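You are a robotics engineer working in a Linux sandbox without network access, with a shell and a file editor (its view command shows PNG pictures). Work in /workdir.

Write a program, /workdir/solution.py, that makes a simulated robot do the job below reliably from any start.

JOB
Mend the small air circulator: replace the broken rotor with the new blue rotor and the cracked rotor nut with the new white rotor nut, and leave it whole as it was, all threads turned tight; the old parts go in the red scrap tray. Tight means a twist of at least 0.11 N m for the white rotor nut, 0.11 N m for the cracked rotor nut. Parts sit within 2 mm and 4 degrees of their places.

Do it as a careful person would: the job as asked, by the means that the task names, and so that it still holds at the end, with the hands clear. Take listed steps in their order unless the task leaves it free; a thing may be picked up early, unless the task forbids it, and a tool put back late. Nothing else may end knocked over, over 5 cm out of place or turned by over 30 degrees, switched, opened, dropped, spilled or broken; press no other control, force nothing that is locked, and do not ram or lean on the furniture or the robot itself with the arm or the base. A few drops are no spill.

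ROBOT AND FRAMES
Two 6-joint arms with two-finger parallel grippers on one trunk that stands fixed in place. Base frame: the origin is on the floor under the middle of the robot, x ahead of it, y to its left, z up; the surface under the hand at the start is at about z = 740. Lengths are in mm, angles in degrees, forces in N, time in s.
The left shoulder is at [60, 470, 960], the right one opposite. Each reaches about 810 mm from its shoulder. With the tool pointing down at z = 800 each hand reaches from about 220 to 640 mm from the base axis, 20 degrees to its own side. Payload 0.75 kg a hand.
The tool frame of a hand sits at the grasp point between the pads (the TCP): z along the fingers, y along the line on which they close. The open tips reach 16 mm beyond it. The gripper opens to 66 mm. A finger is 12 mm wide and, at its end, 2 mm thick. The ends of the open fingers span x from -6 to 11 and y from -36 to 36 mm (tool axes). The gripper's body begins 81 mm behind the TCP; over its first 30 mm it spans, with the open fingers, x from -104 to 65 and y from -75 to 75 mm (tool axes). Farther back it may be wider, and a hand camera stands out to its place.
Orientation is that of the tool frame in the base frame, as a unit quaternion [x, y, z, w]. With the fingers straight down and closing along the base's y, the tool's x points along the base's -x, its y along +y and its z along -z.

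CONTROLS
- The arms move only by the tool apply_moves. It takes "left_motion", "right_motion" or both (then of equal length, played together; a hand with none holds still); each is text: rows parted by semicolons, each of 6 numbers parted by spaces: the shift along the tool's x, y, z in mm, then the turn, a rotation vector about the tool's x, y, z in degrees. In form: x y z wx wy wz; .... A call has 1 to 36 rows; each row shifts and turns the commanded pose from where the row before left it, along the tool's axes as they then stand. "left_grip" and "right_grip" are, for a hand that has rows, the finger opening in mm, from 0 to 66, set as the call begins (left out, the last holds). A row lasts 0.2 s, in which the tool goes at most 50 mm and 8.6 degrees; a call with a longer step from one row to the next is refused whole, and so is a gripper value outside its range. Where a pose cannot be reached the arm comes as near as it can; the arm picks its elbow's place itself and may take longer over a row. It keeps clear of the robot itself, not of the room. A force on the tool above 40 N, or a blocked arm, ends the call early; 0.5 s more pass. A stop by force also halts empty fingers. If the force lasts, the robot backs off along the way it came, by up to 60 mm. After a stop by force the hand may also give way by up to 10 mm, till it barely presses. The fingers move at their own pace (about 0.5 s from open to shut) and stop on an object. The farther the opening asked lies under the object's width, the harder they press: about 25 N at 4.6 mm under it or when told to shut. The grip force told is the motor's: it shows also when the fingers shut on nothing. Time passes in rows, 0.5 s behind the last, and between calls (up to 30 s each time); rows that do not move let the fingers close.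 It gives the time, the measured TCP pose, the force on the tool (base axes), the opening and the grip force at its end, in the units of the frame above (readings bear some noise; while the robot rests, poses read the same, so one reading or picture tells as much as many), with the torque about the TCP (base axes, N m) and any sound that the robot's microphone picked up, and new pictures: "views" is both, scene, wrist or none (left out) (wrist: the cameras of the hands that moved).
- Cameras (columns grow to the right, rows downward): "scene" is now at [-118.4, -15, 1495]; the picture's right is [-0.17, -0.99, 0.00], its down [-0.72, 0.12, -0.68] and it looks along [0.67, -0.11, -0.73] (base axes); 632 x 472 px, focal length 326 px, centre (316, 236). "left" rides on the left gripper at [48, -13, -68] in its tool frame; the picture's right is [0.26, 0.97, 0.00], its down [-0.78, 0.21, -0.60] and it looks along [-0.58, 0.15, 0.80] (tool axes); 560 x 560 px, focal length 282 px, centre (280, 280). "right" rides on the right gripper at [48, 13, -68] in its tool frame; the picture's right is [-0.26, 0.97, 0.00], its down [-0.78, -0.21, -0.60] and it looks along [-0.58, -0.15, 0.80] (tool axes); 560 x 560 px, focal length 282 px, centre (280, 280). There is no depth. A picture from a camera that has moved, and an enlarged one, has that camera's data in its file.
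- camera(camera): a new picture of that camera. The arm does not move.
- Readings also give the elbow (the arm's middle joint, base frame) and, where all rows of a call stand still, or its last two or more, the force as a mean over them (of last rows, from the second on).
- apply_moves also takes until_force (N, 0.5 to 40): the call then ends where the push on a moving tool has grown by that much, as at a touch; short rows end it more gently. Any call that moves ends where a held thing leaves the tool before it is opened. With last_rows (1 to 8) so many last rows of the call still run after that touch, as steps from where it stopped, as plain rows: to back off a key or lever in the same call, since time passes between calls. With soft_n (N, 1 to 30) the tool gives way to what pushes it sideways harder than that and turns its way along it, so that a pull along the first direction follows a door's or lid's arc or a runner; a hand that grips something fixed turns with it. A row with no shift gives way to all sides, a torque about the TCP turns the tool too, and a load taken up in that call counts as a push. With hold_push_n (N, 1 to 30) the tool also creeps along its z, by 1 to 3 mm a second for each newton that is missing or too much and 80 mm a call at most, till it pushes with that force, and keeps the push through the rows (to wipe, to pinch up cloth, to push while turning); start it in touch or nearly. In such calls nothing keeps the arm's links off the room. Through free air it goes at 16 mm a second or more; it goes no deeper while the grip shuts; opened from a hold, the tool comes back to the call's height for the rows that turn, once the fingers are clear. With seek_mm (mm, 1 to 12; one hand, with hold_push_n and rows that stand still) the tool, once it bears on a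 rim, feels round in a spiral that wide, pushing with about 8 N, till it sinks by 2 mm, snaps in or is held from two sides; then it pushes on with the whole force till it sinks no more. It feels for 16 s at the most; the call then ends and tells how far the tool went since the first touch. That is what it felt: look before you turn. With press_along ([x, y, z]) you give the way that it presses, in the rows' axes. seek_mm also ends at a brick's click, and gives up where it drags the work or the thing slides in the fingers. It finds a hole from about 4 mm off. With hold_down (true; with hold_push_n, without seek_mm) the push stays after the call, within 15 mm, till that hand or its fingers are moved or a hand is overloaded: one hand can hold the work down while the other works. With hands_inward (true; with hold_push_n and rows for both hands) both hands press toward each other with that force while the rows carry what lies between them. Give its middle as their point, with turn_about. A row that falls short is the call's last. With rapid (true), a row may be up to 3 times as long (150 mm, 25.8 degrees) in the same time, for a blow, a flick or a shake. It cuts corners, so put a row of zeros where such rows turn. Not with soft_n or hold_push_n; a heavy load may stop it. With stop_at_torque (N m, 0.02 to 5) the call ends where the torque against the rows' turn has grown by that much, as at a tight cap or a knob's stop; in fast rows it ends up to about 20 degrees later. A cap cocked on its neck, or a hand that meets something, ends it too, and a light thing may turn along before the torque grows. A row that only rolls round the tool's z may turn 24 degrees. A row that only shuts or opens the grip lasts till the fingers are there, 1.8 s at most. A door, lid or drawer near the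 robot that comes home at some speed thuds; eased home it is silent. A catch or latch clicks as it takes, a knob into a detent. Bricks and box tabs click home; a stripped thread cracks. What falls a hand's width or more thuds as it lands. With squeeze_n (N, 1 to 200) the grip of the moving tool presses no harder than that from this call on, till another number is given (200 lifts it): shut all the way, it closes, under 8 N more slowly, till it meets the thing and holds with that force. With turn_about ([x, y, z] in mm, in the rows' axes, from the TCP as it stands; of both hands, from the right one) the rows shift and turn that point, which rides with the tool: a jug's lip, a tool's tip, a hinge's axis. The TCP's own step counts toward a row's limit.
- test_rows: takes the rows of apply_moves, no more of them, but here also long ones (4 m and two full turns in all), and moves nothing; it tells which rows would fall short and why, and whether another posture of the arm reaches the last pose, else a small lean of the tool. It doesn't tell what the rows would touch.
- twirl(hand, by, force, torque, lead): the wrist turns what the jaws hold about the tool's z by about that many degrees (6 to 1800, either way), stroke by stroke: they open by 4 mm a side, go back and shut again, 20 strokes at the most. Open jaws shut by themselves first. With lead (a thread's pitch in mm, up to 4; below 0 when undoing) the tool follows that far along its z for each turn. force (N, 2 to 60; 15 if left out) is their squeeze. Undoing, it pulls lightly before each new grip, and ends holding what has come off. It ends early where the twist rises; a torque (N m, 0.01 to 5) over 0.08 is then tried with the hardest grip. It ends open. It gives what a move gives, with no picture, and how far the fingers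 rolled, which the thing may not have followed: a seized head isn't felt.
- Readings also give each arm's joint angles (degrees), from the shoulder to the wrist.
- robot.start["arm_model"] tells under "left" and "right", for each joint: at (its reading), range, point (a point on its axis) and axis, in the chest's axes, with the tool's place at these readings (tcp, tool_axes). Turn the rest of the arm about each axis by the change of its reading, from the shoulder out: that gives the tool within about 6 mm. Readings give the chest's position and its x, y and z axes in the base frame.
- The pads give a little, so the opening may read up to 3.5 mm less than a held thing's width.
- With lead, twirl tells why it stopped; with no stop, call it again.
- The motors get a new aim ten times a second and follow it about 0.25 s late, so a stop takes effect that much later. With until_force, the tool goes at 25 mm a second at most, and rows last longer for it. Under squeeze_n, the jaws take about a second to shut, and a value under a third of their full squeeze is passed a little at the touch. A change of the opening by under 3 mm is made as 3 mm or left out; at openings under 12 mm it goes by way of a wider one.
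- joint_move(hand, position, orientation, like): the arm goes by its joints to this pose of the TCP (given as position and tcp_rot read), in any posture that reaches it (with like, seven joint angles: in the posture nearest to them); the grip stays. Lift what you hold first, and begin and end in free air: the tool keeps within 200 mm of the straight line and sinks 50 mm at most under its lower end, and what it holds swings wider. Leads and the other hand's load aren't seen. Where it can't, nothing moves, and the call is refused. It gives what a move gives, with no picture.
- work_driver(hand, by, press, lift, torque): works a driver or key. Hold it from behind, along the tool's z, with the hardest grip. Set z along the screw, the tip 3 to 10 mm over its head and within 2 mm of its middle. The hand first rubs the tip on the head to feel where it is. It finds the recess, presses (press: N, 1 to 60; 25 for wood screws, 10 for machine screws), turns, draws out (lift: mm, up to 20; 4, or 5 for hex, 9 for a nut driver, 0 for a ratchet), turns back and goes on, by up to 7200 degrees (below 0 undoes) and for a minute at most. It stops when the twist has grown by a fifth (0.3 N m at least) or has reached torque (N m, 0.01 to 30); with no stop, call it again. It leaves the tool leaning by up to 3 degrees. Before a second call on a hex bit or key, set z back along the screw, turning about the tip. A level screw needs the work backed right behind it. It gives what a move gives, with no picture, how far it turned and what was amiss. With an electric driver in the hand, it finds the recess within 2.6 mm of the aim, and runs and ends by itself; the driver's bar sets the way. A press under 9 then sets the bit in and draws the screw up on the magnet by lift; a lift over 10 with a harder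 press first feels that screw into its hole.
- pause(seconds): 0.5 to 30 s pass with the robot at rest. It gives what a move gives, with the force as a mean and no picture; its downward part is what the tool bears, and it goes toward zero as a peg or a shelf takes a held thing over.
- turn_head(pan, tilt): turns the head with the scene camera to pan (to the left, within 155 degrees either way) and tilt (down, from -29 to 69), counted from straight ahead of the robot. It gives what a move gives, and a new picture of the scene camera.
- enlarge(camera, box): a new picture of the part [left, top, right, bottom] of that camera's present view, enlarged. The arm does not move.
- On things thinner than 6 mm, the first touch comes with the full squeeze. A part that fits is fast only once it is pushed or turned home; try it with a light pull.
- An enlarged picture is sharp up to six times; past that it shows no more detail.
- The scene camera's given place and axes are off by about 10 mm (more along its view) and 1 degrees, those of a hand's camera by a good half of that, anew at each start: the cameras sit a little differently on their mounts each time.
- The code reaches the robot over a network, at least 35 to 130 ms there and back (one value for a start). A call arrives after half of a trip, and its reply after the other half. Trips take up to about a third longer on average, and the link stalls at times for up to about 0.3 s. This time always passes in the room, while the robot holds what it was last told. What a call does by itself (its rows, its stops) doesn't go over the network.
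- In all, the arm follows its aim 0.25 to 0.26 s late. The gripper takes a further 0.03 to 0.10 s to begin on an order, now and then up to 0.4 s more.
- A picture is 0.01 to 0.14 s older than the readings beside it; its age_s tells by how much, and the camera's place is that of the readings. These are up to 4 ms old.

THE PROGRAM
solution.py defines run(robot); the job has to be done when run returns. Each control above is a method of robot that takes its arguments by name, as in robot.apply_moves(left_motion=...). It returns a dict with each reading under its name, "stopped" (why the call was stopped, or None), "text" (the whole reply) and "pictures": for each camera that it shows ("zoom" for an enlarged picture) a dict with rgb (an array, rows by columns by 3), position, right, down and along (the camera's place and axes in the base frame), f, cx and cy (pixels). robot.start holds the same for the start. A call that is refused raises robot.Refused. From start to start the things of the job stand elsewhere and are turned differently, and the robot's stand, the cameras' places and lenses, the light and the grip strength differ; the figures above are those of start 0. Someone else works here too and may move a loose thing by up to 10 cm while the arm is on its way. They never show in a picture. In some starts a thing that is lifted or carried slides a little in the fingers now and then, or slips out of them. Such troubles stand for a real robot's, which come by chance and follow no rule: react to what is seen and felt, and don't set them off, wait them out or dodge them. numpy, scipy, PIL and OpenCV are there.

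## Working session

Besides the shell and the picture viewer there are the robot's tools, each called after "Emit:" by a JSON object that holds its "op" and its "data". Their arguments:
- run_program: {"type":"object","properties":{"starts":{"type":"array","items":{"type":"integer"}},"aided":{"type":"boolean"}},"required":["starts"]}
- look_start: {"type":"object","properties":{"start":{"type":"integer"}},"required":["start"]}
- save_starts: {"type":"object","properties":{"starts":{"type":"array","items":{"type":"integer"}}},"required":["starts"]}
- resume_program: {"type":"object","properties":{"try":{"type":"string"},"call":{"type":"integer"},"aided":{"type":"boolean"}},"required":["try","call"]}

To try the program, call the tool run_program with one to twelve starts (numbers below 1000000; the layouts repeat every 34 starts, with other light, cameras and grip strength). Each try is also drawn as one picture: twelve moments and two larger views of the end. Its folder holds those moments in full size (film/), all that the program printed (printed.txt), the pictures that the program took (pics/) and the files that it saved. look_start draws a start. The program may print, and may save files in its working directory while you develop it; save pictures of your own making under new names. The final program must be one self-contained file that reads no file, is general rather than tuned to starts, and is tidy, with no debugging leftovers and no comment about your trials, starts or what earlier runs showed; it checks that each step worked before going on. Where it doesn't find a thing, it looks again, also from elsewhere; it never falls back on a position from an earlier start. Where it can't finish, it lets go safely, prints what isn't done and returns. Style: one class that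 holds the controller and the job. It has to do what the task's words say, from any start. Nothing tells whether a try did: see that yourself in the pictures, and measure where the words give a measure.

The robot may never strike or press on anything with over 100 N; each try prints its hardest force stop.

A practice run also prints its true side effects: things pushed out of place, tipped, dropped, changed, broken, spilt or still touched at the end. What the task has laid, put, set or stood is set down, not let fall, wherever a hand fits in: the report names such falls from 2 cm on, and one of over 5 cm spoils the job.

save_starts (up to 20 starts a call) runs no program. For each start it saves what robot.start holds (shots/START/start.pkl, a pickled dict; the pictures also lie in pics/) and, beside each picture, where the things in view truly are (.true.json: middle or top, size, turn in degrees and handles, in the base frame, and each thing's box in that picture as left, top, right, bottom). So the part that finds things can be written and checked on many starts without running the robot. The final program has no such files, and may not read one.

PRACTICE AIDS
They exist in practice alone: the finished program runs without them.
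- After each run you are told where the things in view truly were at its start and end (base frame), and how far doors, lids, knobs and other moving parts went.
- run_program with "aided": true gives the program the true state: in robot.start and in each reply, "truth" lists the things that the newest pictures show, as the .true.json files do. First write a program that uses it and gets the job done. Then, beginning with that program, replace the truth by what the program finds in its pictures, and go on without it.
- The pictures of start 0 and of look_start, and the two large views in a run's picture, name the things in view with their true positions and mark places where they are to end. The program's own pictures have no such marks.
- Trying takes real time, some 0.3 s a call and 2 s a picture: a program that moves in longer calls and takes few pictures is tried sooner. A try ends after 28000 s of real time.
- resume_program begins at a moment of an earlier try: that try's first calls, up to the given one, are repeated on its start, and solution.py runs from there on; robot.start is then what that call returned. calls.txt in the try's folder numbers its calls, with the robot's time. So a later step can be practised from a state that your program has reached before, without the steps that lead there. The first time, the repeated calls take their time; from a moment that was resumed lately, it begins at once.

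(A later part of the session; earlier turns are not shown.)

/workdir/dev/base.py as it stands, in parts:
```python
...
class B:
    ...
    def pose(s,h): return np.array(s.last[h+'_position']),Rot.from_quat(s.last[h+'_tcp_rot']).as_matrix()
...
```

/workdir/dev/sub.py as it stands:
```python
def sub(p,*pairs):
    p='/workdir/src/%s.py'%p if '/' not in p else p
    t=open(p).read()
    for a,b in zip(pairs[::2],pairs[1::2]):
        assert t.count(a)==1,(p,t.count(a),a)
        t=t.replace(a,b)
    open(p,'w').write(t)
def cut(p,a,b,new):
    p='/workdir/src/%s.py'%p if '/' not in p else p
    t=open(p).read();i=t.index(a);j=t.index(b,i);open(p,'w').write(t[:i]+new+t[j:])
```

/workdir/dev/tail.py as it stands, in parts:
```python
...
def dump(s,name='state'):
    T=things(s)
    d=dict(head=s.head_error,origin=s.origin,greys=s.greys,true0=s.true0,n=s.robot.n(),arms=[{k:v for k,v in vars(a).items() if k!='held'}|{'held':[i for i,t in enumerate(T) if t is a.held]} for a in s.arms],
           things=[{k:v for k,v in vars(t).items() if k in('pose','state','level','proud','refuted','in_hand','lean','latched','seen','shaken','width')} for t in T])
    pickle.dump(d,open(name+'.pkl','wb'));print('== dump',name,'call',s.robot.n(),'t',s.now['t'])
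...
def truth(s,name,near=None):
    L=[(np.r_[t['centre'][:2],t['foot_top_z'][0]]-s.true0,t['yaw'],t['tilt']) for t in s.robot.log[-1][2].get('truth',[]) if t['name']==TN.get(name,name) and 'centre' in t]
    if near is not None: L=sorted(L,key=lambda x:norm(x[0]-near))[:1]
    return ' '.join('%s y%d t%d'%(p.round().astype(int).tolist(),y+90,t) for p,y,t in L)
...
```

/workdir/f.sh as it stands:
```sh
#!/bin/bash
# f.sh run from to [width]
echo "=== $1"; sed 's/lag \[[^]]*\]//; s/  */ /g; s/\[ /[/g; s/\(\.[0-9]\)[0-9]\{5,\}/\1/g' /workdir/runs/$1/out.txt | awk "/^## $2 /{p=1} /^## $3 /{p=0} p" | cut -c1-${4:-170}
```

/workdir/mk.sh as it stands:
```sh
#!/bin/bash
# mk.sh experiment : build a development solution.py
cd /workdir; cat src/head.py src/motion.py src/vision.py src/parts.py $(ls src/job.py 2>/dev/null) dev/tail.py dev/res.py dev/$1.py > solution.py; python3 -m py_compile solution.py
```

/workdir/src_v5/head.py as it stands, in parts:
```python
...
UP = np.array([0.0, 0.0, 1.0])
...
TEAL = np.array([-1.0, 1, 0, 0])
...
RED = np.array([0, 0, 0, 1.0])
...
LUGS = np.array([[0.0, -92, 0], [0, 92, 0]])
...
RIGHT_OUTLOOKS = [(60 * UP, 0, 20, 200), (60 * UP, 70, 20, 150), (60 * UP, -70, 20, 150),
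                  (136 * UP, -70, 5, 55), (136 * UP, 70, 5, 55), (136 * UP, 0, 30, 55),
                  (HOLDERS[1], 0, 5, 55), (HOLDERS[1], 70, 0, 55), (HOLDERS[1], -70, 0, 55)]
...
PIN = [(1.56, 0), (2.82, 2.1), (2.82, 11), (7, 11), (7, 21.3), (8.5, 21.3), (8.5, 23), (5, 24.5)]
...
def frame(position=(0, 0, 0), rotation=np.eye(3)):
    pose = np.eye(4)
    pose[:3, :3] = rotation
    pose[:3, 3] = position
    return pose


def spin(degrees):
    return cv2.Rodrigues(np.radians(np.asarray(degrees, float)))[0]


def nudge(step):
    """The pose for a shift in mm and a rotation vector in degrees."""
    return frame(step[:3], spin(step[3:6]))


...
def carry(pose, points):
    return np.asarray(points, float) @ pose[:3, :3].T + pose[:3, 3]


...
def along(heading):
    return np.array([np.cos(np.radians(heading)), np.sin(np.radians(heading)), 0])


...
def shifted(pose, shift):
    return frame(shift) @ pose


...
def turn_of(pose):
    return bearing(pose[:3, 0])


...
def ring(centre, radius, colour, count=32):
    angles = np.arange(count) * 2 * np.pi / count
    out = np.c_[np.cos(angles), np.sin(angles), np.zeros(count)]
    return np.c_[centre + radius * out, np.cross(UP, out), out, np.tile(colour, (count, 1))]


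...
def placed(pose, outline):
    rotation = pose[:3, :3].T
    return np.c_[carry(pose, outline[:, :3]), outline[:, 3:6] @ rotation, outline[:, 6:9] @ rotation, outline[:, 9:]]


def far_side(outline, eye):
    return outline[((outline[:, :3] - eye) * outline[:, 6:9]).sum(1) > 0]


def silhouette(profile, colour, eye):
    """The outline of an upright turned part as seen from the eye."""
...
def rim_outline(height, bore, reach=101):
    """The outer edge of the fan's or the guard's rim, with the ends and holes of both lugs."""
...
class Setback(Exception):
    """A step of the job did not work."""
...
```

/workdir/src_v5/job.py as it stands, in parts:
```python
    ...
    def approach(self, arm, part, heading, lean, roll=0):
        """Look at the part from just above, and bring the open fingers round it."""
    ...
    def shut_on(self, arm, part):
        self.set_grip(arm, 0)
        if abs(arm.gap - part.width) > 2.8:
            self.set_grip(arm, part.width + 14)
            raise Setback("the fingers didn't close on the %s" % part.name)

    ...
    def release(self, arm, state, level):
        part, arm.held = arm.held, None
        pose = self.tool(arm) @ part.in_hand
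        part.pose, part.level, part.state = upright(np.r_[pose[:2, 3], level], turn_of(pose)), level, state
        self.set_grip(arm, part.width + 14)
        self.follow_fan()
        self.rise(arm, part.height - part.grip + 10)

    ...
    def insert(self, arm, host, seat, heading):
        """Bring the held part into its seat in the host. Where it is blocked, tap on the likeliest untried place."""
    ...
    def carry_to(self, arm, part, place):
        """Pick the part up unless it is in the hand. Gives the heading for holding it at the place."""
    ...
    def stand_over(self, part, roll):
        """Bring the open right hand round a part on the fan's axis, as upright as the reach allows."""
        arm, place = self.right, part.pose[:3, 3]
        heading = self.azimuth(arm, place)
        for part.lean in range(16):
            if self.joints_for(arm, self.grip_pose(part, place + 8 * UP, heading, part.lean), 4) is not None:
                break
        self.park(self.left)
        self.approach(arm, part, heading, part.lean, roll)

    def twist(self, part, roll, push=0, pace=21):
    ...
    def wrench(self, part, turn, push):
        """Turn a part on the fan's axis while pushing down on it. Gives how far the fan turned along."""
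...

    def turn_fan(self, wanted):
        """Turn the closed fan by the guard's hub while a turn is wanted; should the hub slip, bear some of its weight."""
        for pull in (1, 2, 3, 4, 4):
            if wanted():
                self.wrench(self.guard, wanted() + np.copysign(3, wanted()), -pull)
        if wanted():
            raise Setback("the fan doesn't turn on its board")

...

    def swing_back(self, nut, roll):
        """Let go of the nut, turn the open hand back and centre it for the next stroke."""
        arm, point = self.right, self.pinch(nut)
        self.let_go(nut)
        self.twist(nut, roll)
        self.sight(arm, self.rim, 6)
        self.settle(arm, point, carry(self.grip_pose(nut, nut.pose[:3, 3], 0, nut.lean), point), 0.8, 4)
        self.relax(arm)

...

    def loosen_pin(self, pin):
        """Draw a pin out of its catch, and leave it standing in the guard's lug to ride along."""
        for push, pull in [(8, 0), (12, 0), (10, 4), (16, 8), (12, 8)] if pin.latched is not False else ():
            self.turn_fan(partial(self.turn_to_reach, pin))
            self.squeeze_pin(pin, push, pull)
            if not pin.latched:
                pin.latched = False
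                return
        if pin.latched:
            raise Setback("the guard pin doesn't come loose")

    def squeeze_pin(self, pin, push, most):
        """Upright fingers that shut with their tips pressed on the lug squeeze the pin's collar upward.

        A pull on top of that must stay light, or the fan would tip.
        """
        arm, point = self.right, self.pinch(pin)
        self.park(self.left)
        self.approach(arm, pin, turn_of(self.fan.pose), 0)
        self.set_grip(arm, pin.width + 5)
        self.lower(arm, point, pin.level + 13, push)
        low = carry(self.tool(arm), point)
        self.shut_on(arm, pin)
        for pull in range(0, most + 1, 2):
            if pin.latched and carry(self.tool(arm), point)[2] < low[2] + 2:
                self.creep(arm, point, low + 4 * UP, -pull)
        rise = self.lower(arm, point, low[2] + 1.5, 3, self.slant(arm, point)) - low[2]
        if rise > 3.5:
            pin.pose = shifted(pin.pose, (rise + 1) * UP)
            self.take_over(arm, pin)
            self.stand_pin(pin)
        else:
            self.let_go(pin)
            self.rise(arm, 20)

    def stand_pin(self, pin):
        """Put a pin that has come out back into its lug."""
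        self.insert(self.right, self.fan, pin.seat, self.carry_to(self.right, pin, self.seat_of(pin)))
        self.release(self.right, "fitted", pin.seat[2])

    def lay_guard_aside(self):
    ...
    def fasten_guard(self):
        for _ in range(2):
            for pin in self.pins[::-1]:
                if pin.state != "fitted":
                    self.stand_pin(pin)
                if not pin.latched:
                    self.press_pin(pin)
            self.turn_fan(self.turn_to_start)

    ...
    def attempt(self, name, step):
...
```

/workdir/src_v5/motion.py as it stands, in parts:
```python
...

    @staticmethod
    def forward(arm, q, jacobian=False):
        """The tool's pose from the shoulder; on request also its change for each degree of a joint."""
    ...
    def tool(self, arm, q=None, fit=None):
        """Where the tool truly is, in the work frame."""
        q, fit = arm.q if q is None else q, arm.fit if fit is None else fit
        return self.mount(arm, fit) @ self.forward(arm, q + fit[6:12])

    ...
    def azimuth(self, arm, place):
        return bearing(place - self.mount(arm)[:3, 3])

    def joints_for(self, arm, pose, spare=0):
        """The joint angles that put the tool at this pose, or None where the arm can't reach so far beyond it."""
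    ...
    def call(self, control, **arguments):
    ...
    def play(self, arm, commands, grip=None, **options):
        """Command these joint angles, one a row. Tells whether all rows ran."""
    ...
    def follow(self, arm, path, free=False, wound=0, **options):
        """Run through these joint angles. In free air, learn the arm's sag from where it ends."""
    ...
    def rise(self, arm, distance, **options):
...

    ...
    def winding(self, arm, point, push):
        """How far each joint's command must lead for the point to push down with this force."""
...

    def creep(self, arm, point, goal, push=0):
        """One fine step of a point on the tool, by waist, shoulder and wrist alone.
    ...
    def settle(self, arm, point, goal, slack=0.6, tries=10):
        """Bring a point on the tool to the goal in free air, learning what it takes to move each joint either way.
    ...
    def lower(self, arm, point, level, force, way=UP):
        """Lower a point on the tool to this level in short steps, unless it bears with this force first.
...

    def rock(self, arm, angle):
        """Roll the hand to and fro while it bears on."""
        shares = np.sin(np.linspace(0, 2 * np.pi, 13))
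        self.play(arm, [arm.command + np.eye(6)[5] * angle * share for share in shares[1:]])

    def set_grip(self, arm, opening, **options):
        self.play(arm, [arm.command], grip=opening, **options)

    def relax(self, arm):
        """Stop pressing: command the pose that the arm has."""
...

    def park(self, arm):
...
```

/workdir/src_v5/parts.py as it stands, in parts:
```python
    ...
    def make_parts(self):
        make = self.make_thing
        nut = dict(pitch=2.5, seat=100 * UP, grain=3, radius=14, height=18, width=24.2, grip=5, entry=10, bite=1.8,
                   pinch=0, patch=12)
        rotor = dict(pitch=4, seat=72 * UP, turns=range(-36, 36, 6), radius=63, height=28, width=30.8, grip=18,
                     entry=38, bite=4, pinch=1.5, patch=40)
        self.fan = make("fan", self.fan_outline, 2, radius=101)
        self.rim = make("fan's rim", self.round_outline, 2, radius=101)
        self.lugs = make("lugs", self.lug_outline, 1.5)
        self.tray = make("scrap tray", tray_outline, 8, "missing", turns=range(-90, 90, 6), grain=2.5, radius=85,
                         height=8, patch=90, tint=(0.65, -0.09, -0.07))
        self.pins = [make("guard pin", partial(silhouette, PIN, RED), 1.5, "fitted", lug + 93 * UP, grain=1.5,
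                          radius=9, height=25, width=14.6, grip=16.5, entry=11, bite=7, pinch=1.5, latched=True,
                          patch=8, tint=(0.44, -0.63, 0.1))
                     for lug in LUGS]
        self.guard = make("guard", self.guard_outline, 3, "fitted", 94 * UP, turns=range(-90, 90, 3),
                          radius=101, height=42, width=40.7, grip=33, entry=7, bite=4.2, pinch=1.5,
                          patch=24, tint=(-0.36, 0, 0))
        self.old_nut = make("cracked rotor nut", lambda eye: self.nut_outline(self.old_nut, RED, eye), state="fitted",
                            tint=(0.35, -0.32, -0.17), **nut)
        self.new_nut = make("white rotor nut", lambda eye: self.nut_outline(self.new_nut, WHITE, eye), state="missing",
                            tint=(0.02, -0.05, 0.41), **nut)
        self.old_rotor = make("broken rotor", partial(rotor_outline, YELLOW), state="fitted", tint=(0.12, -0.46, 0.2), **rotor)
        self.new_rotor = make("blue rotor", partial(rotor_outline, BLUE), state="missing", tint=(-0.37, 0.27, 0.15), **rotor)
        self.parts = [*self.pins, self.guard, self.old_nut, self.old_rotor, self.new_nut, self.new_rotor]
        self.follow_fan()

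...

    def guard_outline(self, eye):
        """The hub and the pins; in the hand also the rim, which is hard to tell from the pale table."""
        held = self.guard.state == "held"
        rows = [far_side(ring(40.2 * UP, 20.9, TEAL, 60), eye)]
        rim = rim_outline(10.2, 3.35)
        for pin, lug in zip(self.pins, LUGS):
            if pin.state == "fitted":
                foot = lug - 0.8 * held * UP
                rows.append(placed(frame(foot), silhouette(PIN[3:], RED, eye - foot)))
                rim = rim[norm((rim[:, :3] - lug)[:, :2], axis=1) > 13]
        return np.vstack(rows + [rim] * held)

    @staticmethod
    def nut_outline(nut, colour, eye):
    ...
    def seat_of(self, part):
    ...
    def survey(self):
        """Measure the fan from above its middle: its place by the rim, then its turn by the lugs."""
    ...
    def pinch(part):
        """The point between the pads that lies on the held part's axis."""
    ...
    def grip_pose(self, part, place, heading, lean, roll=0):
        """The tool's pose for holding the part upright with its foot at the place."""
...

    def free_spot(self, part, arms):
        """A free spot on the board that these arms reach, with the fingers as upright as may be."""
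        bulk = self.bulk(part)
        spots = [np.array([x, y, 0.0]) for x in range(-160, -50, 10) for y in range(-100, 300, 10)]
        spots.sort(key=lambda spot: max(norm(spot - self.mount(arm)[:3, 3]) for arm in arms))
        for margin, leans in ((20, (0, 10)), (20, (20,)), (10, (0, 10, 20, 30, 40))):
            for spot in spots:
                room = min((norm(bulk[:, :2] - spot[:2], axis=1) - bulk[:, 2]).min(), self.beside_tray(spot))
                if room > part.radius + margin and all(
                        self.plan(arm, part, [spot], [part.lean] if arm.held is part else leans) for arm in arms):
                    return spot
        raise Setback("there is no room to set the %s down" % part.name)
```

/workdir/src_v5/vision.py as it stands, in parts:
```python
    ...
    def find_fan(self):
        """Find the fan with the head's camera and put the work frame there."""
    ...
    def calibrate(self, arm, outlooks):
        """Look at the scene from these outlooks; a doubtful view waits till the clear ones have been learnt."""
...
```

View /workdir/pics/m.png

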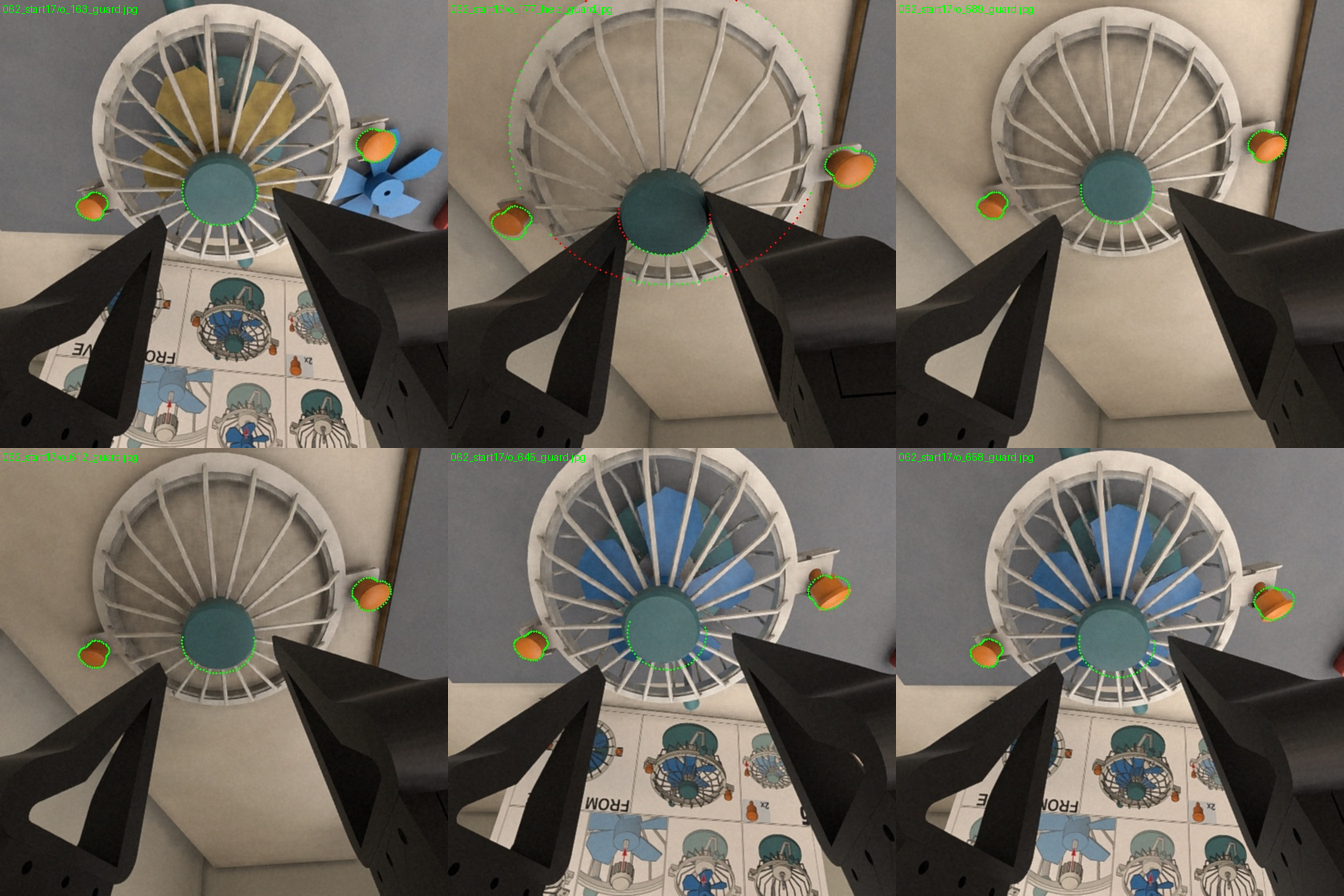

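```bash
cd /workdir && cat dev/sub.py && python3 - <<'E'
exec(open('/workdir/dev/sub.py').read())
cut('job','    def turn_fan(self, wanted):','    def swing_back(','''    def turn_fan_back(self):
        """Turn the closed fan by the guard's hub to how it stood; should the hub slip, bear some of its weight."""
        for pull in (1, 2, 3, 4):
            turn = turn_of(self.fan.pose)
            if abs(turn) > 12:
                self.wrench(self.guard, -turn, -pull)
        if abs(turn_of(self.fan.pose)) > 25:
            raise Setback("the fan doesn't turn back on its board")

''')
cut('job','    def loosen_pin(self, pin):','    def stand_pin(','''    def loosen_pin(self, pin):
        """Draw a pin out of its catch, and leave it standing in the guard's lug to ride along."""
        for _ in range(3 if pin.latched is not False else 0):
            self.pry_pin(pin)
            if not pin.latched:
                pin.latched = False
                return
        if pin.latched:
            raise Setback("the guard pin doesn't come loose")

    def pry_pin(self, pin):
        """Grip the pin with the fingertips on the lug and lean the hand back, so that they lever it out.

        That force stays within the fan, which a pull would tip.
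        """
        arm, point, place, heading = self.right, self.pinch(pin), self.seat_of(pin), turn_of(self.fan.pose)
        if self.least_lean(pin, heading) > 3:
            heading += np.copysign(45, self.azimuth(arm, place) - heading)
        self.park(self.left)
        self.approach(arm, pin, heading, self.least_lean(pin, heading))
        self.set_grip(arm, pin.width + 4)
        self.lower(arm, point, pin.level + 13, 4)
        self.shut_on(arm, pin)
        start, pivot, leaned = self.tool(arm), carry(self.tool(arm), point), 0
        for loose in (not pin.latched for _ in range(6)):
            self.lean_over(start, pivot, heading, leaned + np.array([1.3, 2.7, 4]), self.winding(arm, point, 5))
            leaned += 4
            if loose and (leaned > 12 or pin.latched is False):
                break
        low = carry(self.tool(arm), point)
        for pull in (0, 2):
            if not pin.latched and carry(self.tool(arm), point)[2] < low[2] + 0.8:
                self.creep(arm, point, low + 2 * UP, -pull)
        self.relax(arm)
        self.set_grip(arm, pin.width + 10)
        if norm(carry(self.tool(arm), point)[:2] - low[:2]) > 2.5:
            self.settle(arm, point, low + 1.5 * UP, 1.5, 3)
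        self.rise(arm, 20)

    def lean_over(self, start, pivot, heading, angles, wound):
        """Lean the right hand from its starting pose through these angles, about a pivot."""
        arm = self.right
        path = [self.joints_for(arm, frame(pivot, spin(along(heading - 90) * angle)) @ shifted(start, -pivot))
                for angle in angles]
        self.follow(arm, [arm.q] + [q for q in path if q is not None], wound=wound)

''')
sub('job','''        arm, place = self.right, part.pose[:3, 3]
        heading = self.azimuth(arm, place)
        for part.lean in range(16):
            if self.joints_for(arm, self.grip_pose(part, place + 8 * UP, heading, part.lean), 4) is not None:
                break
        self.park(self.left)
        self.approach(arm, part, heading, part.lean, roll)
''','''        heading = self.azimuth(self.right, part.pose[:3, 3])
        part.lean = self.least_lean(part, heading)
        self.park(self.left)
        self.approach(self.right, part, heading, part.lean, roll)
''','            self.turn_fan(self.turn_to_start)','            self.turn_fan_back()')
sub('parts','''    def free_spot(''','''    def least_lean(self, part, heading):
        """How far the right hand must lean to reach a part on the fan at this heading."""
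        for lean in range(45):
            if self.joints_for(self.right, self.grip_pose(part, part.pose[:3, 3] + 8 * UP, heading, lean), 4) is not None:
                break
        return lean

    def free_spot(''','width=14.6, grip=16.5, entry=11, bite=7, pinch=1.5, latched=True','width=14.3, grip=16.5, entry=11, bite=7, pinch=0.5, latched=True')
cut('parts','    def guard_outline(self, eye):','    @staticmethod\n    def nut_outline','''    def guard_outline(self, eye):
        """The hub, and for the turn the pins: they hang straight in the held guard, but may lean in one that lies."""
        held = self.guard.state == "held"
        rows = [far_side(ring(40.2 * UP, 20.9, TEAL, 60 if held else 180), eye)]
        rim = rim_outline(10.2, 3.35)
        for pin, lug in zip(self.pins, LUGS):
            if pin.state == "fitted":
                foot = lug - 0.8 * held * UP
                rows.append(placed(frame(foot), silhouette(PIN[3:], RED, eye - foot))[::1 if held else 2])
                rim = rim[norm((rim[:, :3] - lug)[:, :2], axis=1) > 13]
        return np.vstack(rows + [rim] * held)

''')
cut('motion','    def rock(self, arm, angle):','    def set_grip(','''    def rock(self, arm, angle, sway=0):
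        """Roll the hand to and fro while it bears on; with a sway, it also goes round in a small circle."""
        phases = np.linspace(0, 2 * np.pi, 37 if sway else 13)[1:, None]
        circle = np.sin(phases / 2) * (np.sin(2 * phases) * [1.5, 0, 0, 0, 0, 0] + np.cos(2 * phases) * [0, 0, 0, 0, 0.8, 0])
        self.play(arm, list(arm.command + sway * circle + np.eye(6)[5] * angle * np.sin(phases * (5 if sway else 1))))

''')
E
cat > dev/p3.py <<'E'
def pz(s):
    s.call('camera',camera='right')
    T=s.robot.log[-1][2].get('truth',[])
    return '%s g%s f%s'%([(int(t['centre'][2]-749-12),t['tilt']) for t in sorted([t for t in T if t['name']=='guard pin' and 'centre' in t],key=lambda t:t['centre'][1])],truth(s,'guard'),truth(s,'fan'))
def main(s):
    s.park(s.left);s.park(s.right);s.find_fan();s.calibrate(s.right,RIGHT_OUTLOOKS);print()
    arm,guard=s.right,s.guard;rng=np.random.default_rng(int(s.now['t']*10))
    print('## 1');s.attempt('off',s.lay_guard_aside);dump(s,'s02')
    s.survey();s.carry_to(arm,guard,s.seat_of(guard));P=s.fan.pose
    for k in range(9):
        off=np.r_[rng.normal(size=2)*.8,0,0,0,rng.normal()*.4]
        s.fan.pose=P@nudge(off)
        try: s.insert(arm,s.fan,guard.seat,None)
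        except Setback as e: print('SETBACK',e)
        s.relax(arm);a=pz(s);s.rock(arm,2,1);b=pz(s)
        print('TRIAL',off[[0,1,5]],a,'->',b)
        if k<8: s.rise(arm,25)
    s.release(arm,'fitted',94);s.survey();s.fasten_guard();s.park(arm)
E
./mk.sh p3
```

```text
def sub(p,*pairs):
    p='/workdir/src/%s.py'%p if '/' not in p else p
    t=open(p).read()
    for a,b in zip(pairs[::2],pairs[1::2]):
        assert t.count(a)==1,(p,t.count(a),a)
        t=t.replace(a,b)
    open(p,'w').write(t)
def cut(p,a,b,new):
    p='/workdir/src/%s.py'%p if '/' not in p else p
    t=open(p).read();i=t.index(a);j=t.index(b,i);open(p,'w').write(t[:i]+new+t[j:])
```

Emit:
{"op": "run_program", "data": {"starts": [17,26,20,9], "aided": true}}

```text
start 17: the program ran to its end; ended at 557 s after 360 calls; force stops 0; side effects: none; picture: runs/064_start17/film.png
truly, at the start (base frame, mm): blue rotor middle [570.0, -11.0, 763.0], turned -90.0 degrees; front guard middle [520.0, -185.0, 864.0], turned -90.0 degrees; white rotor nut middle [387.0, -115.0, 758.0], turned 53.0 degrees; guard pin middle [520.0, -93.0, 854.0], turned -90.0 degrees; guard pin middle [520.0, -277.0, 854.0], turned -90.0 degrees; broken rotor middle [513.0, -188.0, 835.0], turned -90.0 degrees; cracked rotor nut middle [520.0, -185.0, 858.0], turned -90.0 degrees; red scrap tray top [500.0, 169.0, 753.0], turned -90.0 degrees; small fan body middle [520.0, -185.0, 804.0], turned -90.0 degrees; red scrap tray middle [500.0, 169.0, 760.0], turned -90.0 degrees; fan parts board middle [500.0, -120.0, 750.0], turned -90.0 degrees; small air circulator leaflet middle [823.0, -193.0, 873.0], turned -98.0 degrees
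truly, at the end (base frame, mm): blue rotor middle [570.0, -11.0, 763.0], turned -90.0 degrees; front guard middle [520.0, -189.0, 870.0], turned -92.0 degrees; white rotor nut middle [387.0, -115.0, 758.0], turned 53.0 degrees; guard pin middle [519.0, -100.0, 865.0], turned -84.0 degrees; guard pin middle [512.0, -278.0, 865.0], turned -121.0 degrees; broken rotor middle [513.0, -185.0, 835.0], turned -94.0 degrees; cracked rotor nut middle [521.0, -183.0, 858.0], turned -94.0 degrees; red scrap tray top [500.0, 169.0, 753.0], turned -90.0 degrees; small fan body middle [521.0, -183.0, 804.0], turned -94.0 degrees; fan parts board middle [500.0, -120.0, 750.0], turned -90.0 degrees; small air circulator leaflet middle [823.0, -193.0, 873.0], turned -98.0 degrees; red scrap tray middle [500.0, 169.0, 760.0], turned -90.0 degrees

start 26: the program ran to its end; ended at 545 s after 346 calls; force stops 0; side effects: none; picture: runs/064_start26/film.png
truly, at the start (base frame, mm): blue rotor middle [520.0, 139.0, 763.0], turned -90.0 degrees; front guard middle [470.0, -35.0, 864.0], turned -90.0 degrees; white rotor nut middle [490.0, -213.0, 758.0], turned -116.0 degrees; guard pin middle [470.0, 57.0, 854.0], turned -90.0 degrees; guard pin middle [470.0, -127.0, 854.0], turned -90.0 degrees; broken rotor middle [463.0, -38.0, 835.0], turned -90.0 degrees; cracked rotor nut middle [470.0, -35.0, 858.0], turned -90.0 degrees; red scrap tray top [450.0, 319.0, 753.0], turned -90.0 degrees; small fan body middle [470.0, -35.0, 804.0], turned -90.0 degrees; fan parts board middle [450.0, 30.0, 750.0], turned -90.0 degrees; red scrap tray middle [450.0, 319.0, 760.0], turned -90.0 degrees
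truly, at the end (base frame, mm): blue rotor middle [520.0, 139.0, 763.0], turned -90.0 degrees; front guard middle [471.0, -35.0, 864.0], turned -92.0 degrees; white rotor nut middle [490.0, -213.0, 758.0], turned -116.0 degrees; guard pin middle [575.0, 76.0, 756.0], turned -78.0 degrees; broken rotor middle [464.0, -37.0, 835.0], turned -92.0 degrees; cracked rotor nut middle [471.0, -34.0, 858.0], turned -92.0 degrees; red scrap tray top [450.0, 319.0, 753.0], turned -90.0 degrees; small fan body middle [471.0, -34.0, 804.0], turned -92.0 degrees; fan parts board middle [450.0, 30.0, 750.0], turned -90.0 degrees; red scrap tray middle [450.0, 319.0, 760.0], turned -90.0 degrees; small air circulator leaflet middle [769.0, -5.0, 873.0], turned -91.0 degrees

start 20: the program ran to its end; ended at 850 s after 590 calls; force stops 0; side effects: none; picture: runs/064_start20/film.png
truly, at the start (base frame, mm): blue rotor middle [499.0, 98.0, 763.0], turned -90.0 degrees; front guard middle [470.0, -85.0, 864.0], turned -90.0 degrees; white rotor nut middle [335.0, -107.0, 758.0], turned -148.0 degrees; guard pin middle [470.0, 7.0, 854.0], turned -90.0 degrees; guard pin middle [470.0, -177.0, 854.0], turned -90.0 degrees; broken rotor middle [463.0, -88.0, 835.0], turned -90.0 degrees; red scrap tray top [450.0, 269.0, 753.0], turned -90.0 degrees; small fan body middle [470.0, -85.0, 804.0], turned -90.0 degrees; fan parts board middle [450.0, -20.0, 750.0], turned -90.0 degrees; red scrap tray middle [450.0, 269.0, 760.0], turned -90.0 degrees
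truly, at the end (base frame, mm): blue rotor middle [499.0, 98.0, 763.0], turned -90.0 degrees; front guard middle [471.0, -82.0, 864.0], turned -94.0 degrees; white rotor nut middle [335.0, -107.0, 758.0], turned -148.0 degrees; guard pin middle [463.0, 2.0, 761.0], turned -64.0 degrees; guard pin middle [390.0, -231.0, 761.0], turned 96.0 degrees; broken rotor middle [463.0, -86.0, 835.0], turned -94.0 degrees; red scrap tray top [450.0, 269.0, 753.0], turned -90.0 degrees; small fan body middle [471.0, -83.0, 804.0], turned -94.0 degrees; fan parts board middle [450.0, -20.0, 750.0], turned -90.0 degrees; small air circulator leaflet middle [765.0, -8.0, 873.0], turned -100.0 degrees; red scrap tray middle [450.0, 269.0, 760.0], turned -90.0 degrees

start 9: the program ran to its end; ended at 1029 s after 754 calls; force stops 0; side effects: none; picture: runs/064_start9/film.png
truly, at the start (base frame, mm): blue rotor middle [470.0, -11.0, 763.0], turned -90.0 degrees; front guard middle [420.0, -185.0, 864.0], turned -90.0 degrees; white rotor nut middle [427.0, -346.0, 758.0], turned 66.0 degrees; guard pin middle [420.0, -93.0, 854.0], turned -90.0 degrees; guard pin middle [420.0, -277.0, 854.0], turned -90.0 degrees; broken rotor middle [413.0, -188.0, 835.0], turned -90.0 degrees; red scrap tray top [400.0, 169.0, 753.0], turned -90.0 degrees; small fan body middle [420.0, -185.0, 804.0], turned -90.0 degrees; fan parts board middle [400.0, -120.0, 750.0], turned -90.0 degrees; red scrap tray middle [400.0, 169.0, 760.0], turned -90.0 degrees; small air circulator leaflet middle [708.0, -196.0, 873.0], turned -97.0 degrees
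truly, at the end (base frame, mm): blue rotor middle [470.0, -11.0, 763.0], turned -90.0 degrees; front guard middle [422.0, -186.0, 869.0], turned -91.0 degrees; white rotor nut middle [427.0, -346.0, 758.0], turned 66.0 degrees; guard pin middle [525.0, -104.0, 756.0], turned 56.0 degrees; guard pin middle [426.0, -280.0, 863.0], turned -81.0 degrees; broken rotor middle [412.0, -188.0, 835.0], turned -88.0 degrees; red scrap tray top [400.0, 169.0, 753.0], turned -90.0 degrees; small fan body middle [420.0, -184.0, 804.0], turned -89.0 degrees; fan parts board middle [400.0, -120.0, 750.0], turned -90.0 degrees; small air circulator leaflet middle [708.0, -196.0, 873.0], turned -97.0 degrees; red scrap tray middle [400.0, 169.0, 760.0], turned -90.0 degrees
```

```bash
cd /workdir && for d in runs/064_*; do echo == $d; grep -E '^TRIAL|SETBACK|Error|STOP|While|NOLOC|NOHOLD|SOUND|loc guard h' $d/out.txt | sed 's/  */ /g; s/\[ /[/g' | cut -c1-220; done
```

```text
== runs/064_start17
 SOUND 56 pop
 SOUND 80 pop
 91 loc guard h148 s0.93 o1 [-0.2 -0.1 94.1] y0.3 t0.3 T [0, 0, 94] y0 t0
 114 loc guard h144 s0.89 o1 [-21.4 -419.3 -8.9] y-0.3 t0.2 T [-21, -420, -9] y0 t0
TRIAL [-0.4 0.7 -0.4] [(94, 0), (98, 38)] g[0, 1, 94] y0 t0 f[0, 0, 0] y0 t0 -> [(94, 0), (99, 39)] g[0, 2, 95] y-1 t0 f[0, 1, 0] y-2 t0
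TRIAL [0.6 0. 0.3] [(95, 1), (98, 40)] g[1, 3, 93] y-2 t1 f[0, 1, 0] y-2 t0 -> [(96, 1), (99, 39)] g[0, 3, 94] y-6 t1 f[0, 3, 0] y-6 t0
TRIAL [0.1 1.9 -0.5] [(98, 39), (98, 38)] g[1, 2, 94] y-5 t0 f[1, 3, 0] y-5 t0 -> [(104, 38), (101, 38)] g[2, 1, 95] y-4 t2 f[1, 2, 0] y-4 t0
 302 NOHOLD guard h98 s0.53 o0 d [0. -0. -0.] [0. 0. 0.] [1.4 0.2 118.4] y0.1 t0.6 T [1, 0, 114] y-3 t2
SETBACK the guard isn't seen in the fingers
TRIAL [-0.3 -0.4 0.1] [(121, 41), (124, 42)] g[1, 1, 114] y-3 t2 f[1, 2, 0] y-4 t0 -> [(122, 41), (125, 42)] g[2, 0, 115] y-2 t2 f[1, 2, 0] y-4 t0
 310 NOHOLD guard h94 s0.51 o0 d [0. -0. -0.] [0. 0. 0.] [1. 1.7 118.9] y-0.6 t0.4 T [1, 2, 115] y-4 t2
SETBACK the guard isn't seen in the fingers
TRIAL [-0. 0.9 -0.5] [(120, 41), (122, 41)] g[1, 3, 113] y-4 t2 f[1, 2, 0] y-4 t0 -> [(121, 40), (122, 41)] g[-1, 0, 115] y-3 t1 f[1, 2, 0] y-4 t0
 318 NOHOLD guard h101 s0.55 o1 d [0. -0. -0.] [0. 0. 0.] [-1. 1. 117.4] y0.4 t0.1 T [-1, 1, 114] y-3 t2
SETBACK the guard isn't seen in the fingers
TRIAL [0.3 1.1 0.5] [(121, 40), (122, 41)] g[-1, 1, 115] y-3 t2 f[1, 2, 0] y-4 t0 -> [(116, 41), (116, 41)] g[0, -1, 109] y-1 t2 f[1, 2, 0] y-4 t0
 326 NOHOLD guard h99 s0.51 o5 d [0. -0. -0.] [0. 0. 0.] [0.2 -0.6 115.8] y0.3 t0.2 T [0, -1, 108] y-2 t2
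SETBACK the guard isn't seen in the fingers
TRIAL [1.2 -1.1 0.4] [(117, 41), (118, 41)] g[0, -1, 111] y-2 t2 f[1, 2, 0] y-4 t0 -> [(115, 41), (116, 41)] g[1, -2, 108] y-1 t2 f[1, 2, 0] y-4 t0
 334 NOHOLD guard h101 s0.52 o4 d [0. -0. -0.] [0. 0. 0.] [-0.4 0.6 116.7] y-0.2 t0.1 T [-1, 1, 109] y-2 t2
SETBACK the guard isn't seen in the fingers
TRIAL [0. 1. -0.2] [(117, 41), (118, 41)] g[0, 0, 111] y-2 t2 f[1, 2, 0] y-4 t0 -> [(118, 41), (118, 41)] g[0, -2, 112] y-2 t2 f[1, 2, 0] y-4 t0
 342 NOHOLD guard h101 s0.52 o4 d [0. -0. -0.] [0. 0. 0.] [0.7 -1.5 119.9] y-0.1 t0.0 T [0, -1, 112] y-2 t2
SETBACK the guard isn't seen in the fingers
TRIAL [0.6 -1. 0.2] [(119, 40), (118, 40)] g[-1, -2, 113] y-2 t1 f[1, 2, 0] y-4 t0 -> [(119, 40), (118, 40)] g[-1, -4, 113] y-2 t1 f[1, 2, 0] y-4 t0
 351 NOLOC fan's rim h30 s0.24 o0 [5.9 -2.1 -0. ] y0.2 t0.2 T [1, 2, 0] y-4 t0
 354 NOLOC fan's rim h40 s0.31 o2 [5.7 -7.8 -0.8] y0.2 t0.2 T [1, 2, 0] y-4 t0
 357 NOLOC fan's rim h41 s0.33 o1 [5.2 -8.3 -0.3] y0.2 t0.2 T [1, 2, 0] y-4 t0
 360 NOLOC fan's rim h52 s0.43 o7 [3.5 -5.8 1.5] y0.3 t0.5 T [1, 2, 0] y-4 t0
== runs/064_start20
 SOUND 57 pop
 SOUND 75 pop
 SOUND 80 snap
 SOUND 102 pop
 112 loc guard h158 s0.96 o0 [0.2 0.5 94.3] y-0.1 t0.0 T [0, 0, 94] y0 t0
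 136 loc guard h153 s0.94 o2 [-21. -419.9 -9.1] y0.4 t0.4 T [-21, -420, -9] y0 t0
TRIAL [0.8 0.3 -0.3] [(100, 18), (95, 1)] g[1, 2, 93] y0 t1 f[1, 1, 0] y0 t0 -> [(100, 9), (96, 2)] g[2, 2, 94] y1 t2 f[0, 2, 0] y0 t0
TRIAL [0. 0.1 -0. ] [(94, 0), (94, 0)] g[0, 3, 94] y0 t0 f[0, 2, 0] y0 t0 -> [(95, 1), (94, 0)] g[0, 1, 94] y-1 t1 f[0, 1, 0] y-1 t0
TRIAL [-0.3 0.5 -0.1] [(99, 35), (94, 0)] g[1, 2, 95] y0 t0 f[1, 1, 0] y0 t0 -> [(101, 34), (95, 1)] g[1, 3, 94] y-2 t1 f[0, 2, 0] y-2 t0
SETBACK the guard doesn't go into its place
TRIAL [0.5 -0.8 0. ] [(106, 44), (101, 11)] g[0, -7, 100] y4 t1 f[0, 2, 0] y-2 t0 -> [(107, 45), (100, 1)] g[1, -8, 101] y4 t1 f[1, 2, 0] y-4 t0
 SOUND 463 thud
SETBACK the guard doesn't go into its place
TRIAL [-0.5 0.2 -0. ] [(0, 180), (104, 46)] g[4, 2, 99] y4 t0 f[1, 2, 0] y-4 t0 -> [(0, 180), (104, 46)] g[5, 0, 100] y5 t0 f[1, 2, 0] y-4 t0
 548 NOHOLD guard h71 s0.49 o1 d [0. 0. -0.] [0. 0. 0.] [-3.4 0.2 109.3] y-0.3 t0.8 T [-3, 0, 107] y-1 t2
SETBACK the guard isn't seen in the fingers
TRIAL [-1.5 0.1 -0.7] [(0, 180), (114, 48)] g[-3, 0, 108] y-1 t2 f[1, 2, 0] y-4 t0 -> [(0, 180), (115, 49)] g[0, 0, 107] y-1 t2 f[1, 2, 0] y-4 t0
 556 NOHOLD guard h70 s0.48 o1 d [0. 0. -0.] [0. 0. 0.] [-0.7 -0.9 115.1] y0.0 t0.5 T [0, -1, 112] y-1 t2
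SETBACK the guard isn't seen in the fingers
TRIAL [0.1 0. -0.1] [(0, 180), (118, 50)] g[0, -1, 111] y-1 t2 f[1, 2, 0] y-4 t0 -> [(0, 180), (115, 50)] g[1, -5, 109] y-1 t2 f[1, 2, 0] y-4 t0
 564 NOHOLD guard h71 s0.48 o1 d [0. 0. -0.] [0. 0. 0.] [-1.8 -2.4 111.4] y0.3 t0.8 T [-1, -2, 109] y-1 t2
SETBACK the guard isn't seen in the fingers
TRIAL [0.9 -0.6 0.1] [(0, 180), (115, 51)] g[-2, -2, 109] y-1 t1 f[1, 2, 0] y-4 t0 -> [(0, 180), (114, 53)] g[1, -4, 108] y-1 t2 f[1, 2, 0] y-4 t0
 SOUND 570 thud
 572 NOHOLD guard h75 s0.51 o1 d [0. 0. -0.] [0. 0. 0.] [0.5 -0.7 115.9] y0.1 t0.2 T [1, -1, 112] y-1 t2
SETBACK the guard isn't seen in the fingers
TRIAL [-0.2 -0.9 -0.2] [(0, 180), (0, 180)] g[1, -1, 112] y-1 t2 f[1, 2, 0] y-4 t0 -> [(0, 180), (0, 180)] g[1, -2, 112] y-1 t2 f[1, 2, 0] y-4 t0
== runs/064_start26
 SOUND 56 pop
 SOUND 81 pop
 91 loc guard h147 s0.91 o1 [0.1 0.2 93.7] y0.5 t0.3 T [0, 0, 94] y0 t0
 113 loc guard h121 s0.75 o0 [-18.7 -420.6 -9.2] y-1.4 t0.1 T [-19, -420, -9] y-1 t0
TRIAL [0.6 -1.2 0.2] [(94, 0), (94, 0)] g[0, 1, 94] y0 t0 f[0, 0, 0] y0 t0 -> [(95, 0), (94, 0)] g[1, 0, 95] y0 t0 f[1, 1, 0] y0 t0
TRIAL [0.8 0.4 0.1] [(94, 0), (94, 0)] g[1, 2, 94] y0 t0 f[1, 1, 0] y0 t0 -> [(94, 0), (94, 0)] g[2, 0, 94] y0 t0 f[1, 1, 0] y0 t0
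TRIAL [1.1 0.9 -0.5] [(94, 0), (94, 0)] g[1, -1, 94] y-1 t0 f[1, 0, 0] y-1 t0 -> [(94, 0), (95, 1)] g[1, 0, 94] y-1 t1 f[1, 0, 0] y-1 t0
TRIAL [-0.2 0.9 -0.8] [(94, 0), (94, 0)] g[1, 1, 94] y-1 t0 f[1, 0, 0] y-1 t0 -> [(94, 0), (94, 0)] g[2, 0, 94] y-1 t0 f[1, 0, 0] y-1 t0
SETBACK the right arm can't reach a place it needs
TRIAL [1.1 -0. -1. ] [(104, 3), (111, 3)] g[1, 1, 102] y-1 t3 f[1, 0, 0] y-1 t0 -> [(103, 3), (110, 3)] g[3, -3, 101] y-1 t3 f[1, 0, 0] y-1 t0
TRIAL [-1.4 0.2 -0.1] [(94, 0), (98, 37)] g[2, 0, 94] y-1 t0 f[1, 1, 0] y-1 t0 -> [(94, 0), (99, 38)] g[2, 1, 94] y-2 t0 f[1, 1, 0] y-2 t0
SETBACK the right arm can't reach a place it needs
TRIAL [1. 0.8 -0.4] [(102, 3), (115, 37)] g[3, 2, 100] y-2 t3 f[1, 1, 0] y-2 t0 -> [(103, 3), (116, 37)] g[5, -1, 101] y-3 t3 f[1, 1, 0] y-2 t0
SETBACK the right arm can't reach a place it needs
TRIAL [0.8 -0.1 -0.2] [(115, 4), (130, 36)] g[5, -2, 112] y-3 t4 f[1, 1, 0] y-2 t0 -> [(116, 4), (130, 36)] g[8, -4, 112] y-3 t4 f[1, 1, 0] y-2 t0
SETBACK the right arm can't reach a place it needs
TRIAL [-0.5 -0.2 0. ] [(127, 4), (142, 36)] g[1, 1, 124] y-2 t4 f[1, 1, 0] y-2 t0 -> [(128, 4), (142, 36)] g[3, -1, 124] y-2 t4 f[1, 1, 0] y-2 t0
 SOUND 338 thud
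 346 NOLOC fan h21 s0.46 o1 [-4.3 -6.4 -0.6] y-1.6 t0.1 T [1, 1, 0] y-2 t0
== runs/064_start9
 SOUND 56 pop
 SOUND 76 pop
 87 loc guard h153 s0.92 o2 [-0.2 -0.5 94.1] y0.2 t0.5 T [0, -1, 94] y0 t0
 112 loc guard h157 s0.96 o1 [-20. -418.9 -9.2] y0.1 t0.2 T [-20, -419, -9] y0 t0
TRIAL [-0.1 -0.4 0. ] [(94, 0), (94, 0)] g[0, 1, 94] y0 t0 f[0, 0, 0] y0 t0 -> [(94, 0), (94, 0)] g[1, 1, 94] y0 t0 f[0, 0, 0] y0 t0
TRIAL [0.5 0.9 0.7] [(94, 0), (94, 0)] g[1, 1, 94] y0 t0 f[0, 0, 0] y0 t0 -> [(95, 1), (94, 0)] g[1, 1, 93] y1 t1 f[1, 0, 0] y1 t0
TRIAL [-0.9 -0.2 -0.1] [(98, 23), (94, 0)] g[1, 1, 94] y1 t0 f[1, 0, 0] y1 t0 -> [(94, 0), (94, 0)] g[2, 1, 94] y2 t0 f[2, 0, 0] y2 t0
TRIAL [0.2 0.3 0.6] [(94, 0), (94, 0)] g[2, 0, 94] y2 t0 f[2, 0, 0] y2 t0 -> [(94, 0), (94, 0)] g[2, 0, 94] y2 t0 f[2, 0, 0] y2 t0
TRIAL [0.7 -1.9 0.1] [(94, 0), (98, 34)] g[2, -1, 94] y2 t0 f[2, -1, 0] y3 t0 -> [(94, 0), (99, 35)] g[2, -1, 94] y3 t0 f[2, -1, 0] y3 t0
TRIAL [-0.1 0.9 0. ] [(94, 0), (98, 38)] g[0, -2, 94] y4 t0 f[0, -1, 0] y4 t0 -> [(94, 0), (100, 39)] g[0, -3, 94] y3 t1 f[-1, -2, 0] y3 t0
TRIAL [0.2 0.5 0.2] [(99, 34), (98, 40)] g[0, 0, 94] y3 t0 f[0, -1, 0] y3 t0 -> [(99, 38), (99, 40)] g[0, 0, 94] y3 t0 f[0, -1, 0] y3 t0
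TRIAL [-0.1 -0. -0.1] [(99, 39), (98, 42)] g[-1, 1, 94] y3 t1 f[-1, -1, 0] y3 t0 -> [(101, 41), (101, 43)] g[0, 2, 94] y1 t2 f[-1, 0, 0] y1 t0
SETBACK the guard doesn't go into its place
TRIAL [0.2 0.4 0.6] [(104, 39), (109, 46)] g[1, 1, 97] y0 t2 f[0, 1, 0] y1 t0 -> [(104, 38), (108, 47)] g[4, -2, 96] y0 t2 f[0, 1, 0] y1 t0
 SOUND 741 thud
 745 NOLOC fan's rim h43 s0.43 o5 [3.6 -3.2 -1.3] y0.5 t0.4 T [0, 1, 0] y1 t0
 748 NOLOC fan's rim h24 s0.23 o0 [10. -5.1 0.1] y0.5 t0.0 T [0, 1, 0] y1 t0
 751 NOLOC fan's rim h24 s0.23 o0 [9.9 -4.9 -0.2] y0.5 t0.2 T [0, 1, 0] y1 t0
 754 NOLOC fan's rim h30 s0.30 o2 [0.8 -0.3 0.7] y0.5 t0.3 T [0, 1, 0] y1 t0
```

```bash
cd /workdir; ls runs | tr '\n' ' ' | cut -c1-2500; echo; for b in 04 05; do for d in runs/${b}*; do [ -f $d/out.txt ] && grep -H -E '^While' $d/out.txt | grep -i pin | sed 's/runs.//; s/.out.txt//' | cut -c1-150; done; done | uniq -c | head -50; grep -l 'hold guard pin' runs/*/out.txt | wc -l;  grep -h 'hold guard pin' runs/0[45]*/out.txt | wc -l
```

```text
003_start0 004_start0 005_start0 005_start1 005_start3 005_start5 006_start0 006_start3 007_start0 008_start0 009_start0 010_start0 010_start3 011_start0 012_start0 013_start0 014_start1 014_start13 014_start35 014_start6 014_start69 015_start10 015_start12 015_start2 015_start32 015_start34 015_start4 015_start5 015_start68 015_start8 015_start9 016_start103 016_start137 016_start15 016_start19 016_start25 016_start29 016_start40 016_start47 016_start49 016_start53 016_start59 016_start63 017_start0 018_start0 019_start0 020_start0 021_start0 022_start0 023_start0 024_start0 025_start0 026_start0 027_start1 027_start12 027_start2 027_start3 027_start4 027_start5 027_start8 027_start9 028_start0 029_start0 030_start0 031_start15 031_start19 031_start25 031_start29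 032_start0 033_start0 034_start0 035_start0 036_start30 036_start4 036_start68 036_start7 037_start7 038_start7 039_start7 040_start0 040_start5 041_start0 041_start12 041_start5 041_start9 042_start5 043_start5 044_start5 045_start5 046_start5 047_start5 048_start5 049_start1 049_start17 049_start2 049_start20 049_start22 049_start26 049_start30 049_start33 049_start4 049_start7 049_start8 049_start9 050_start20 050_start9 051_start0 051_start14 051_start3 051_start9 052_start14 053_start2 053_start20 053_start30 053_start7 053_start8 053_start9 054_start20 054_start7 054_start9 055_start0 055_start1 055_start17 055_start20 055_start30 055_start31 055_start33 055_start4 055_start5 055_start7 055_start8 055_start9 056_start0 056_start9 057_start1 057_start11 057_start20 057_start22 057_start26 057_start28 057_start30 057_start33 057_start4 057_start5 057_start7 057_start9 058_start4 059_start0 059_start11 059_start14 059_start2 059_start4 059_start9 060_start30 060_start31 060_start7 060_start9 061_start12 061_start14 061_start21 061_start3 062_start1 062_start17 062_start20 062_start30 062_start4 062_start7 063_start1 063_start30 063_start4 063_start7 064_start17 064_start20 064_start26 064_start9 

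      1 041_start0:While drawing the second guard pin: the guard pin doesn't come loose.
      4 043_start5:While fitting the second guard pin: the right arm can't reach a place it needs.
      1 047_start5:While fitting the second guard pin: the right arm can't reach a place it needs.
      1 047_start5:While fitting the second guard pin: the guard pin isn't where it was seen.
      2 047_start5:While fitting the second guard pin: the right hand finds no way to hold the guard pin.
      1 049_start1:While fitting the first guard pin: the guard pin isn't where it was seen.
      3 049_start1:While fitting the first guard pin: the right hand finds no way to hold the guard pin.
      1 049_start17:While drawing the second guard pin: the fingers didn't close on the guard pin.
      1 049_start17:While drawing the second guard pin: the guard pin isn't where it was seen.
      2 049_start17:While drawing the second guard pin: the right hand finds no way to hold the guard pin.
      1 049_start20:While fitting the second guard pin: the guard pin isn't where it was seen.
      1 049_start20:While fitting the second guard pin: the right arm can't reach a place it needs.
      2 049_start20:While fitting the second guard pin: the right hand finds no way to hold the guard pin.
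      4 049_start22:While fitting the second guard pin: the right arm can't reach a place it needs.
      1 049_start33:While drawing the second guard pin: the fingers met something on the way to the guard pin.
      1 049_start4:While fitting the second guard pin: the fan isn't seen where it should be.
      1 049_start7:While drawing the second guard pin: the fingers didn't close on the guard pin.
      3 049_start7:While drawing the second guard pin: the fan isn't seen where it should be.
      1 053_start20:While drawing the first guard pin: the fingers didn't close on the guard pin.
      1 053_start20:While drawing the first guard pin: the guard pin doesn't come loose.
      4 053_start8:While drawing the first guard pin: the fan isn't seen where it should be.
      1 055_start0:While fitting the second guard pin: the guard pin doesn't go into its place.
      4 055_start1:While drawing the second guard pin: the fan isn't seen where it should be.
      1 055_start30:While drawing the second guard pin: the guard pin isn't where it was seen.
      3 055_start30:While drawing the second guard pin: the right hand finds no way to hold the guard pin.
      1 055_start31:While fitting the second guard pin: the fan isn't seen where it should be.
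      4 055_start33:While drawing the second guard pin: the fan isn't seen where it should be.
      2 055_start4:While fitting the first guard pin: the guard pin isn't where it was seen.
      2 055_start4:While fitting the first guard pin: the right hand finds no way to hold the guard pin.
      3 055_start7:While drawing the second guard pin: the fan isn't seen where it should be.
      4 055_start7:While fitting the first guard pin: the fan isn't seen where it should be.
      2 055_start9:While fitting the second guard pin: the guard pin doesn't go into its place.
      2 055_start9:While fitting the second guard pin: the fan isn't seen where it should be.
      2 057_start1:While drawing the first guard pin: the guard pin doesn't come loose.
      3 057_start1:While drawing the second guard pin: the guard pin doesn't come loose.
      1 057_start22:While drawing the first guard pin: the guard pin isn't where it was seen.
      3 057_start22:While drawing the first guard pin: the right hand finds no way to hold the guard pin.
      1 057_start28:While fitting the second guard pin: the fingers didn't close on the guard pin.
      1 057_start28:While fitting the second guard pin: the guard pin isn't where it was seen.
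      2 057_start28:While fitting the second guard pin: the right hand finds no way to hold the guard pin.
      2 057_start4:While fitting the first guard pin: the guard pin isn't where it was seen.
      2 057_start4:While fitting the first guard pin: the right hand finds no way to hold the guard pin.
      1 057_start9:While drawing the first guard pin: the pin holder isn't seen where it should be.
54
152
```

```bash
cd /workdir && ./f.sh 064_start17 1 2 200 | sed -n '/loc guard h144/,$p' | head -14; ./f.sh 064_start20 1 2 220 | head -32 | tail -22
```

```text
=== 064_start20
```

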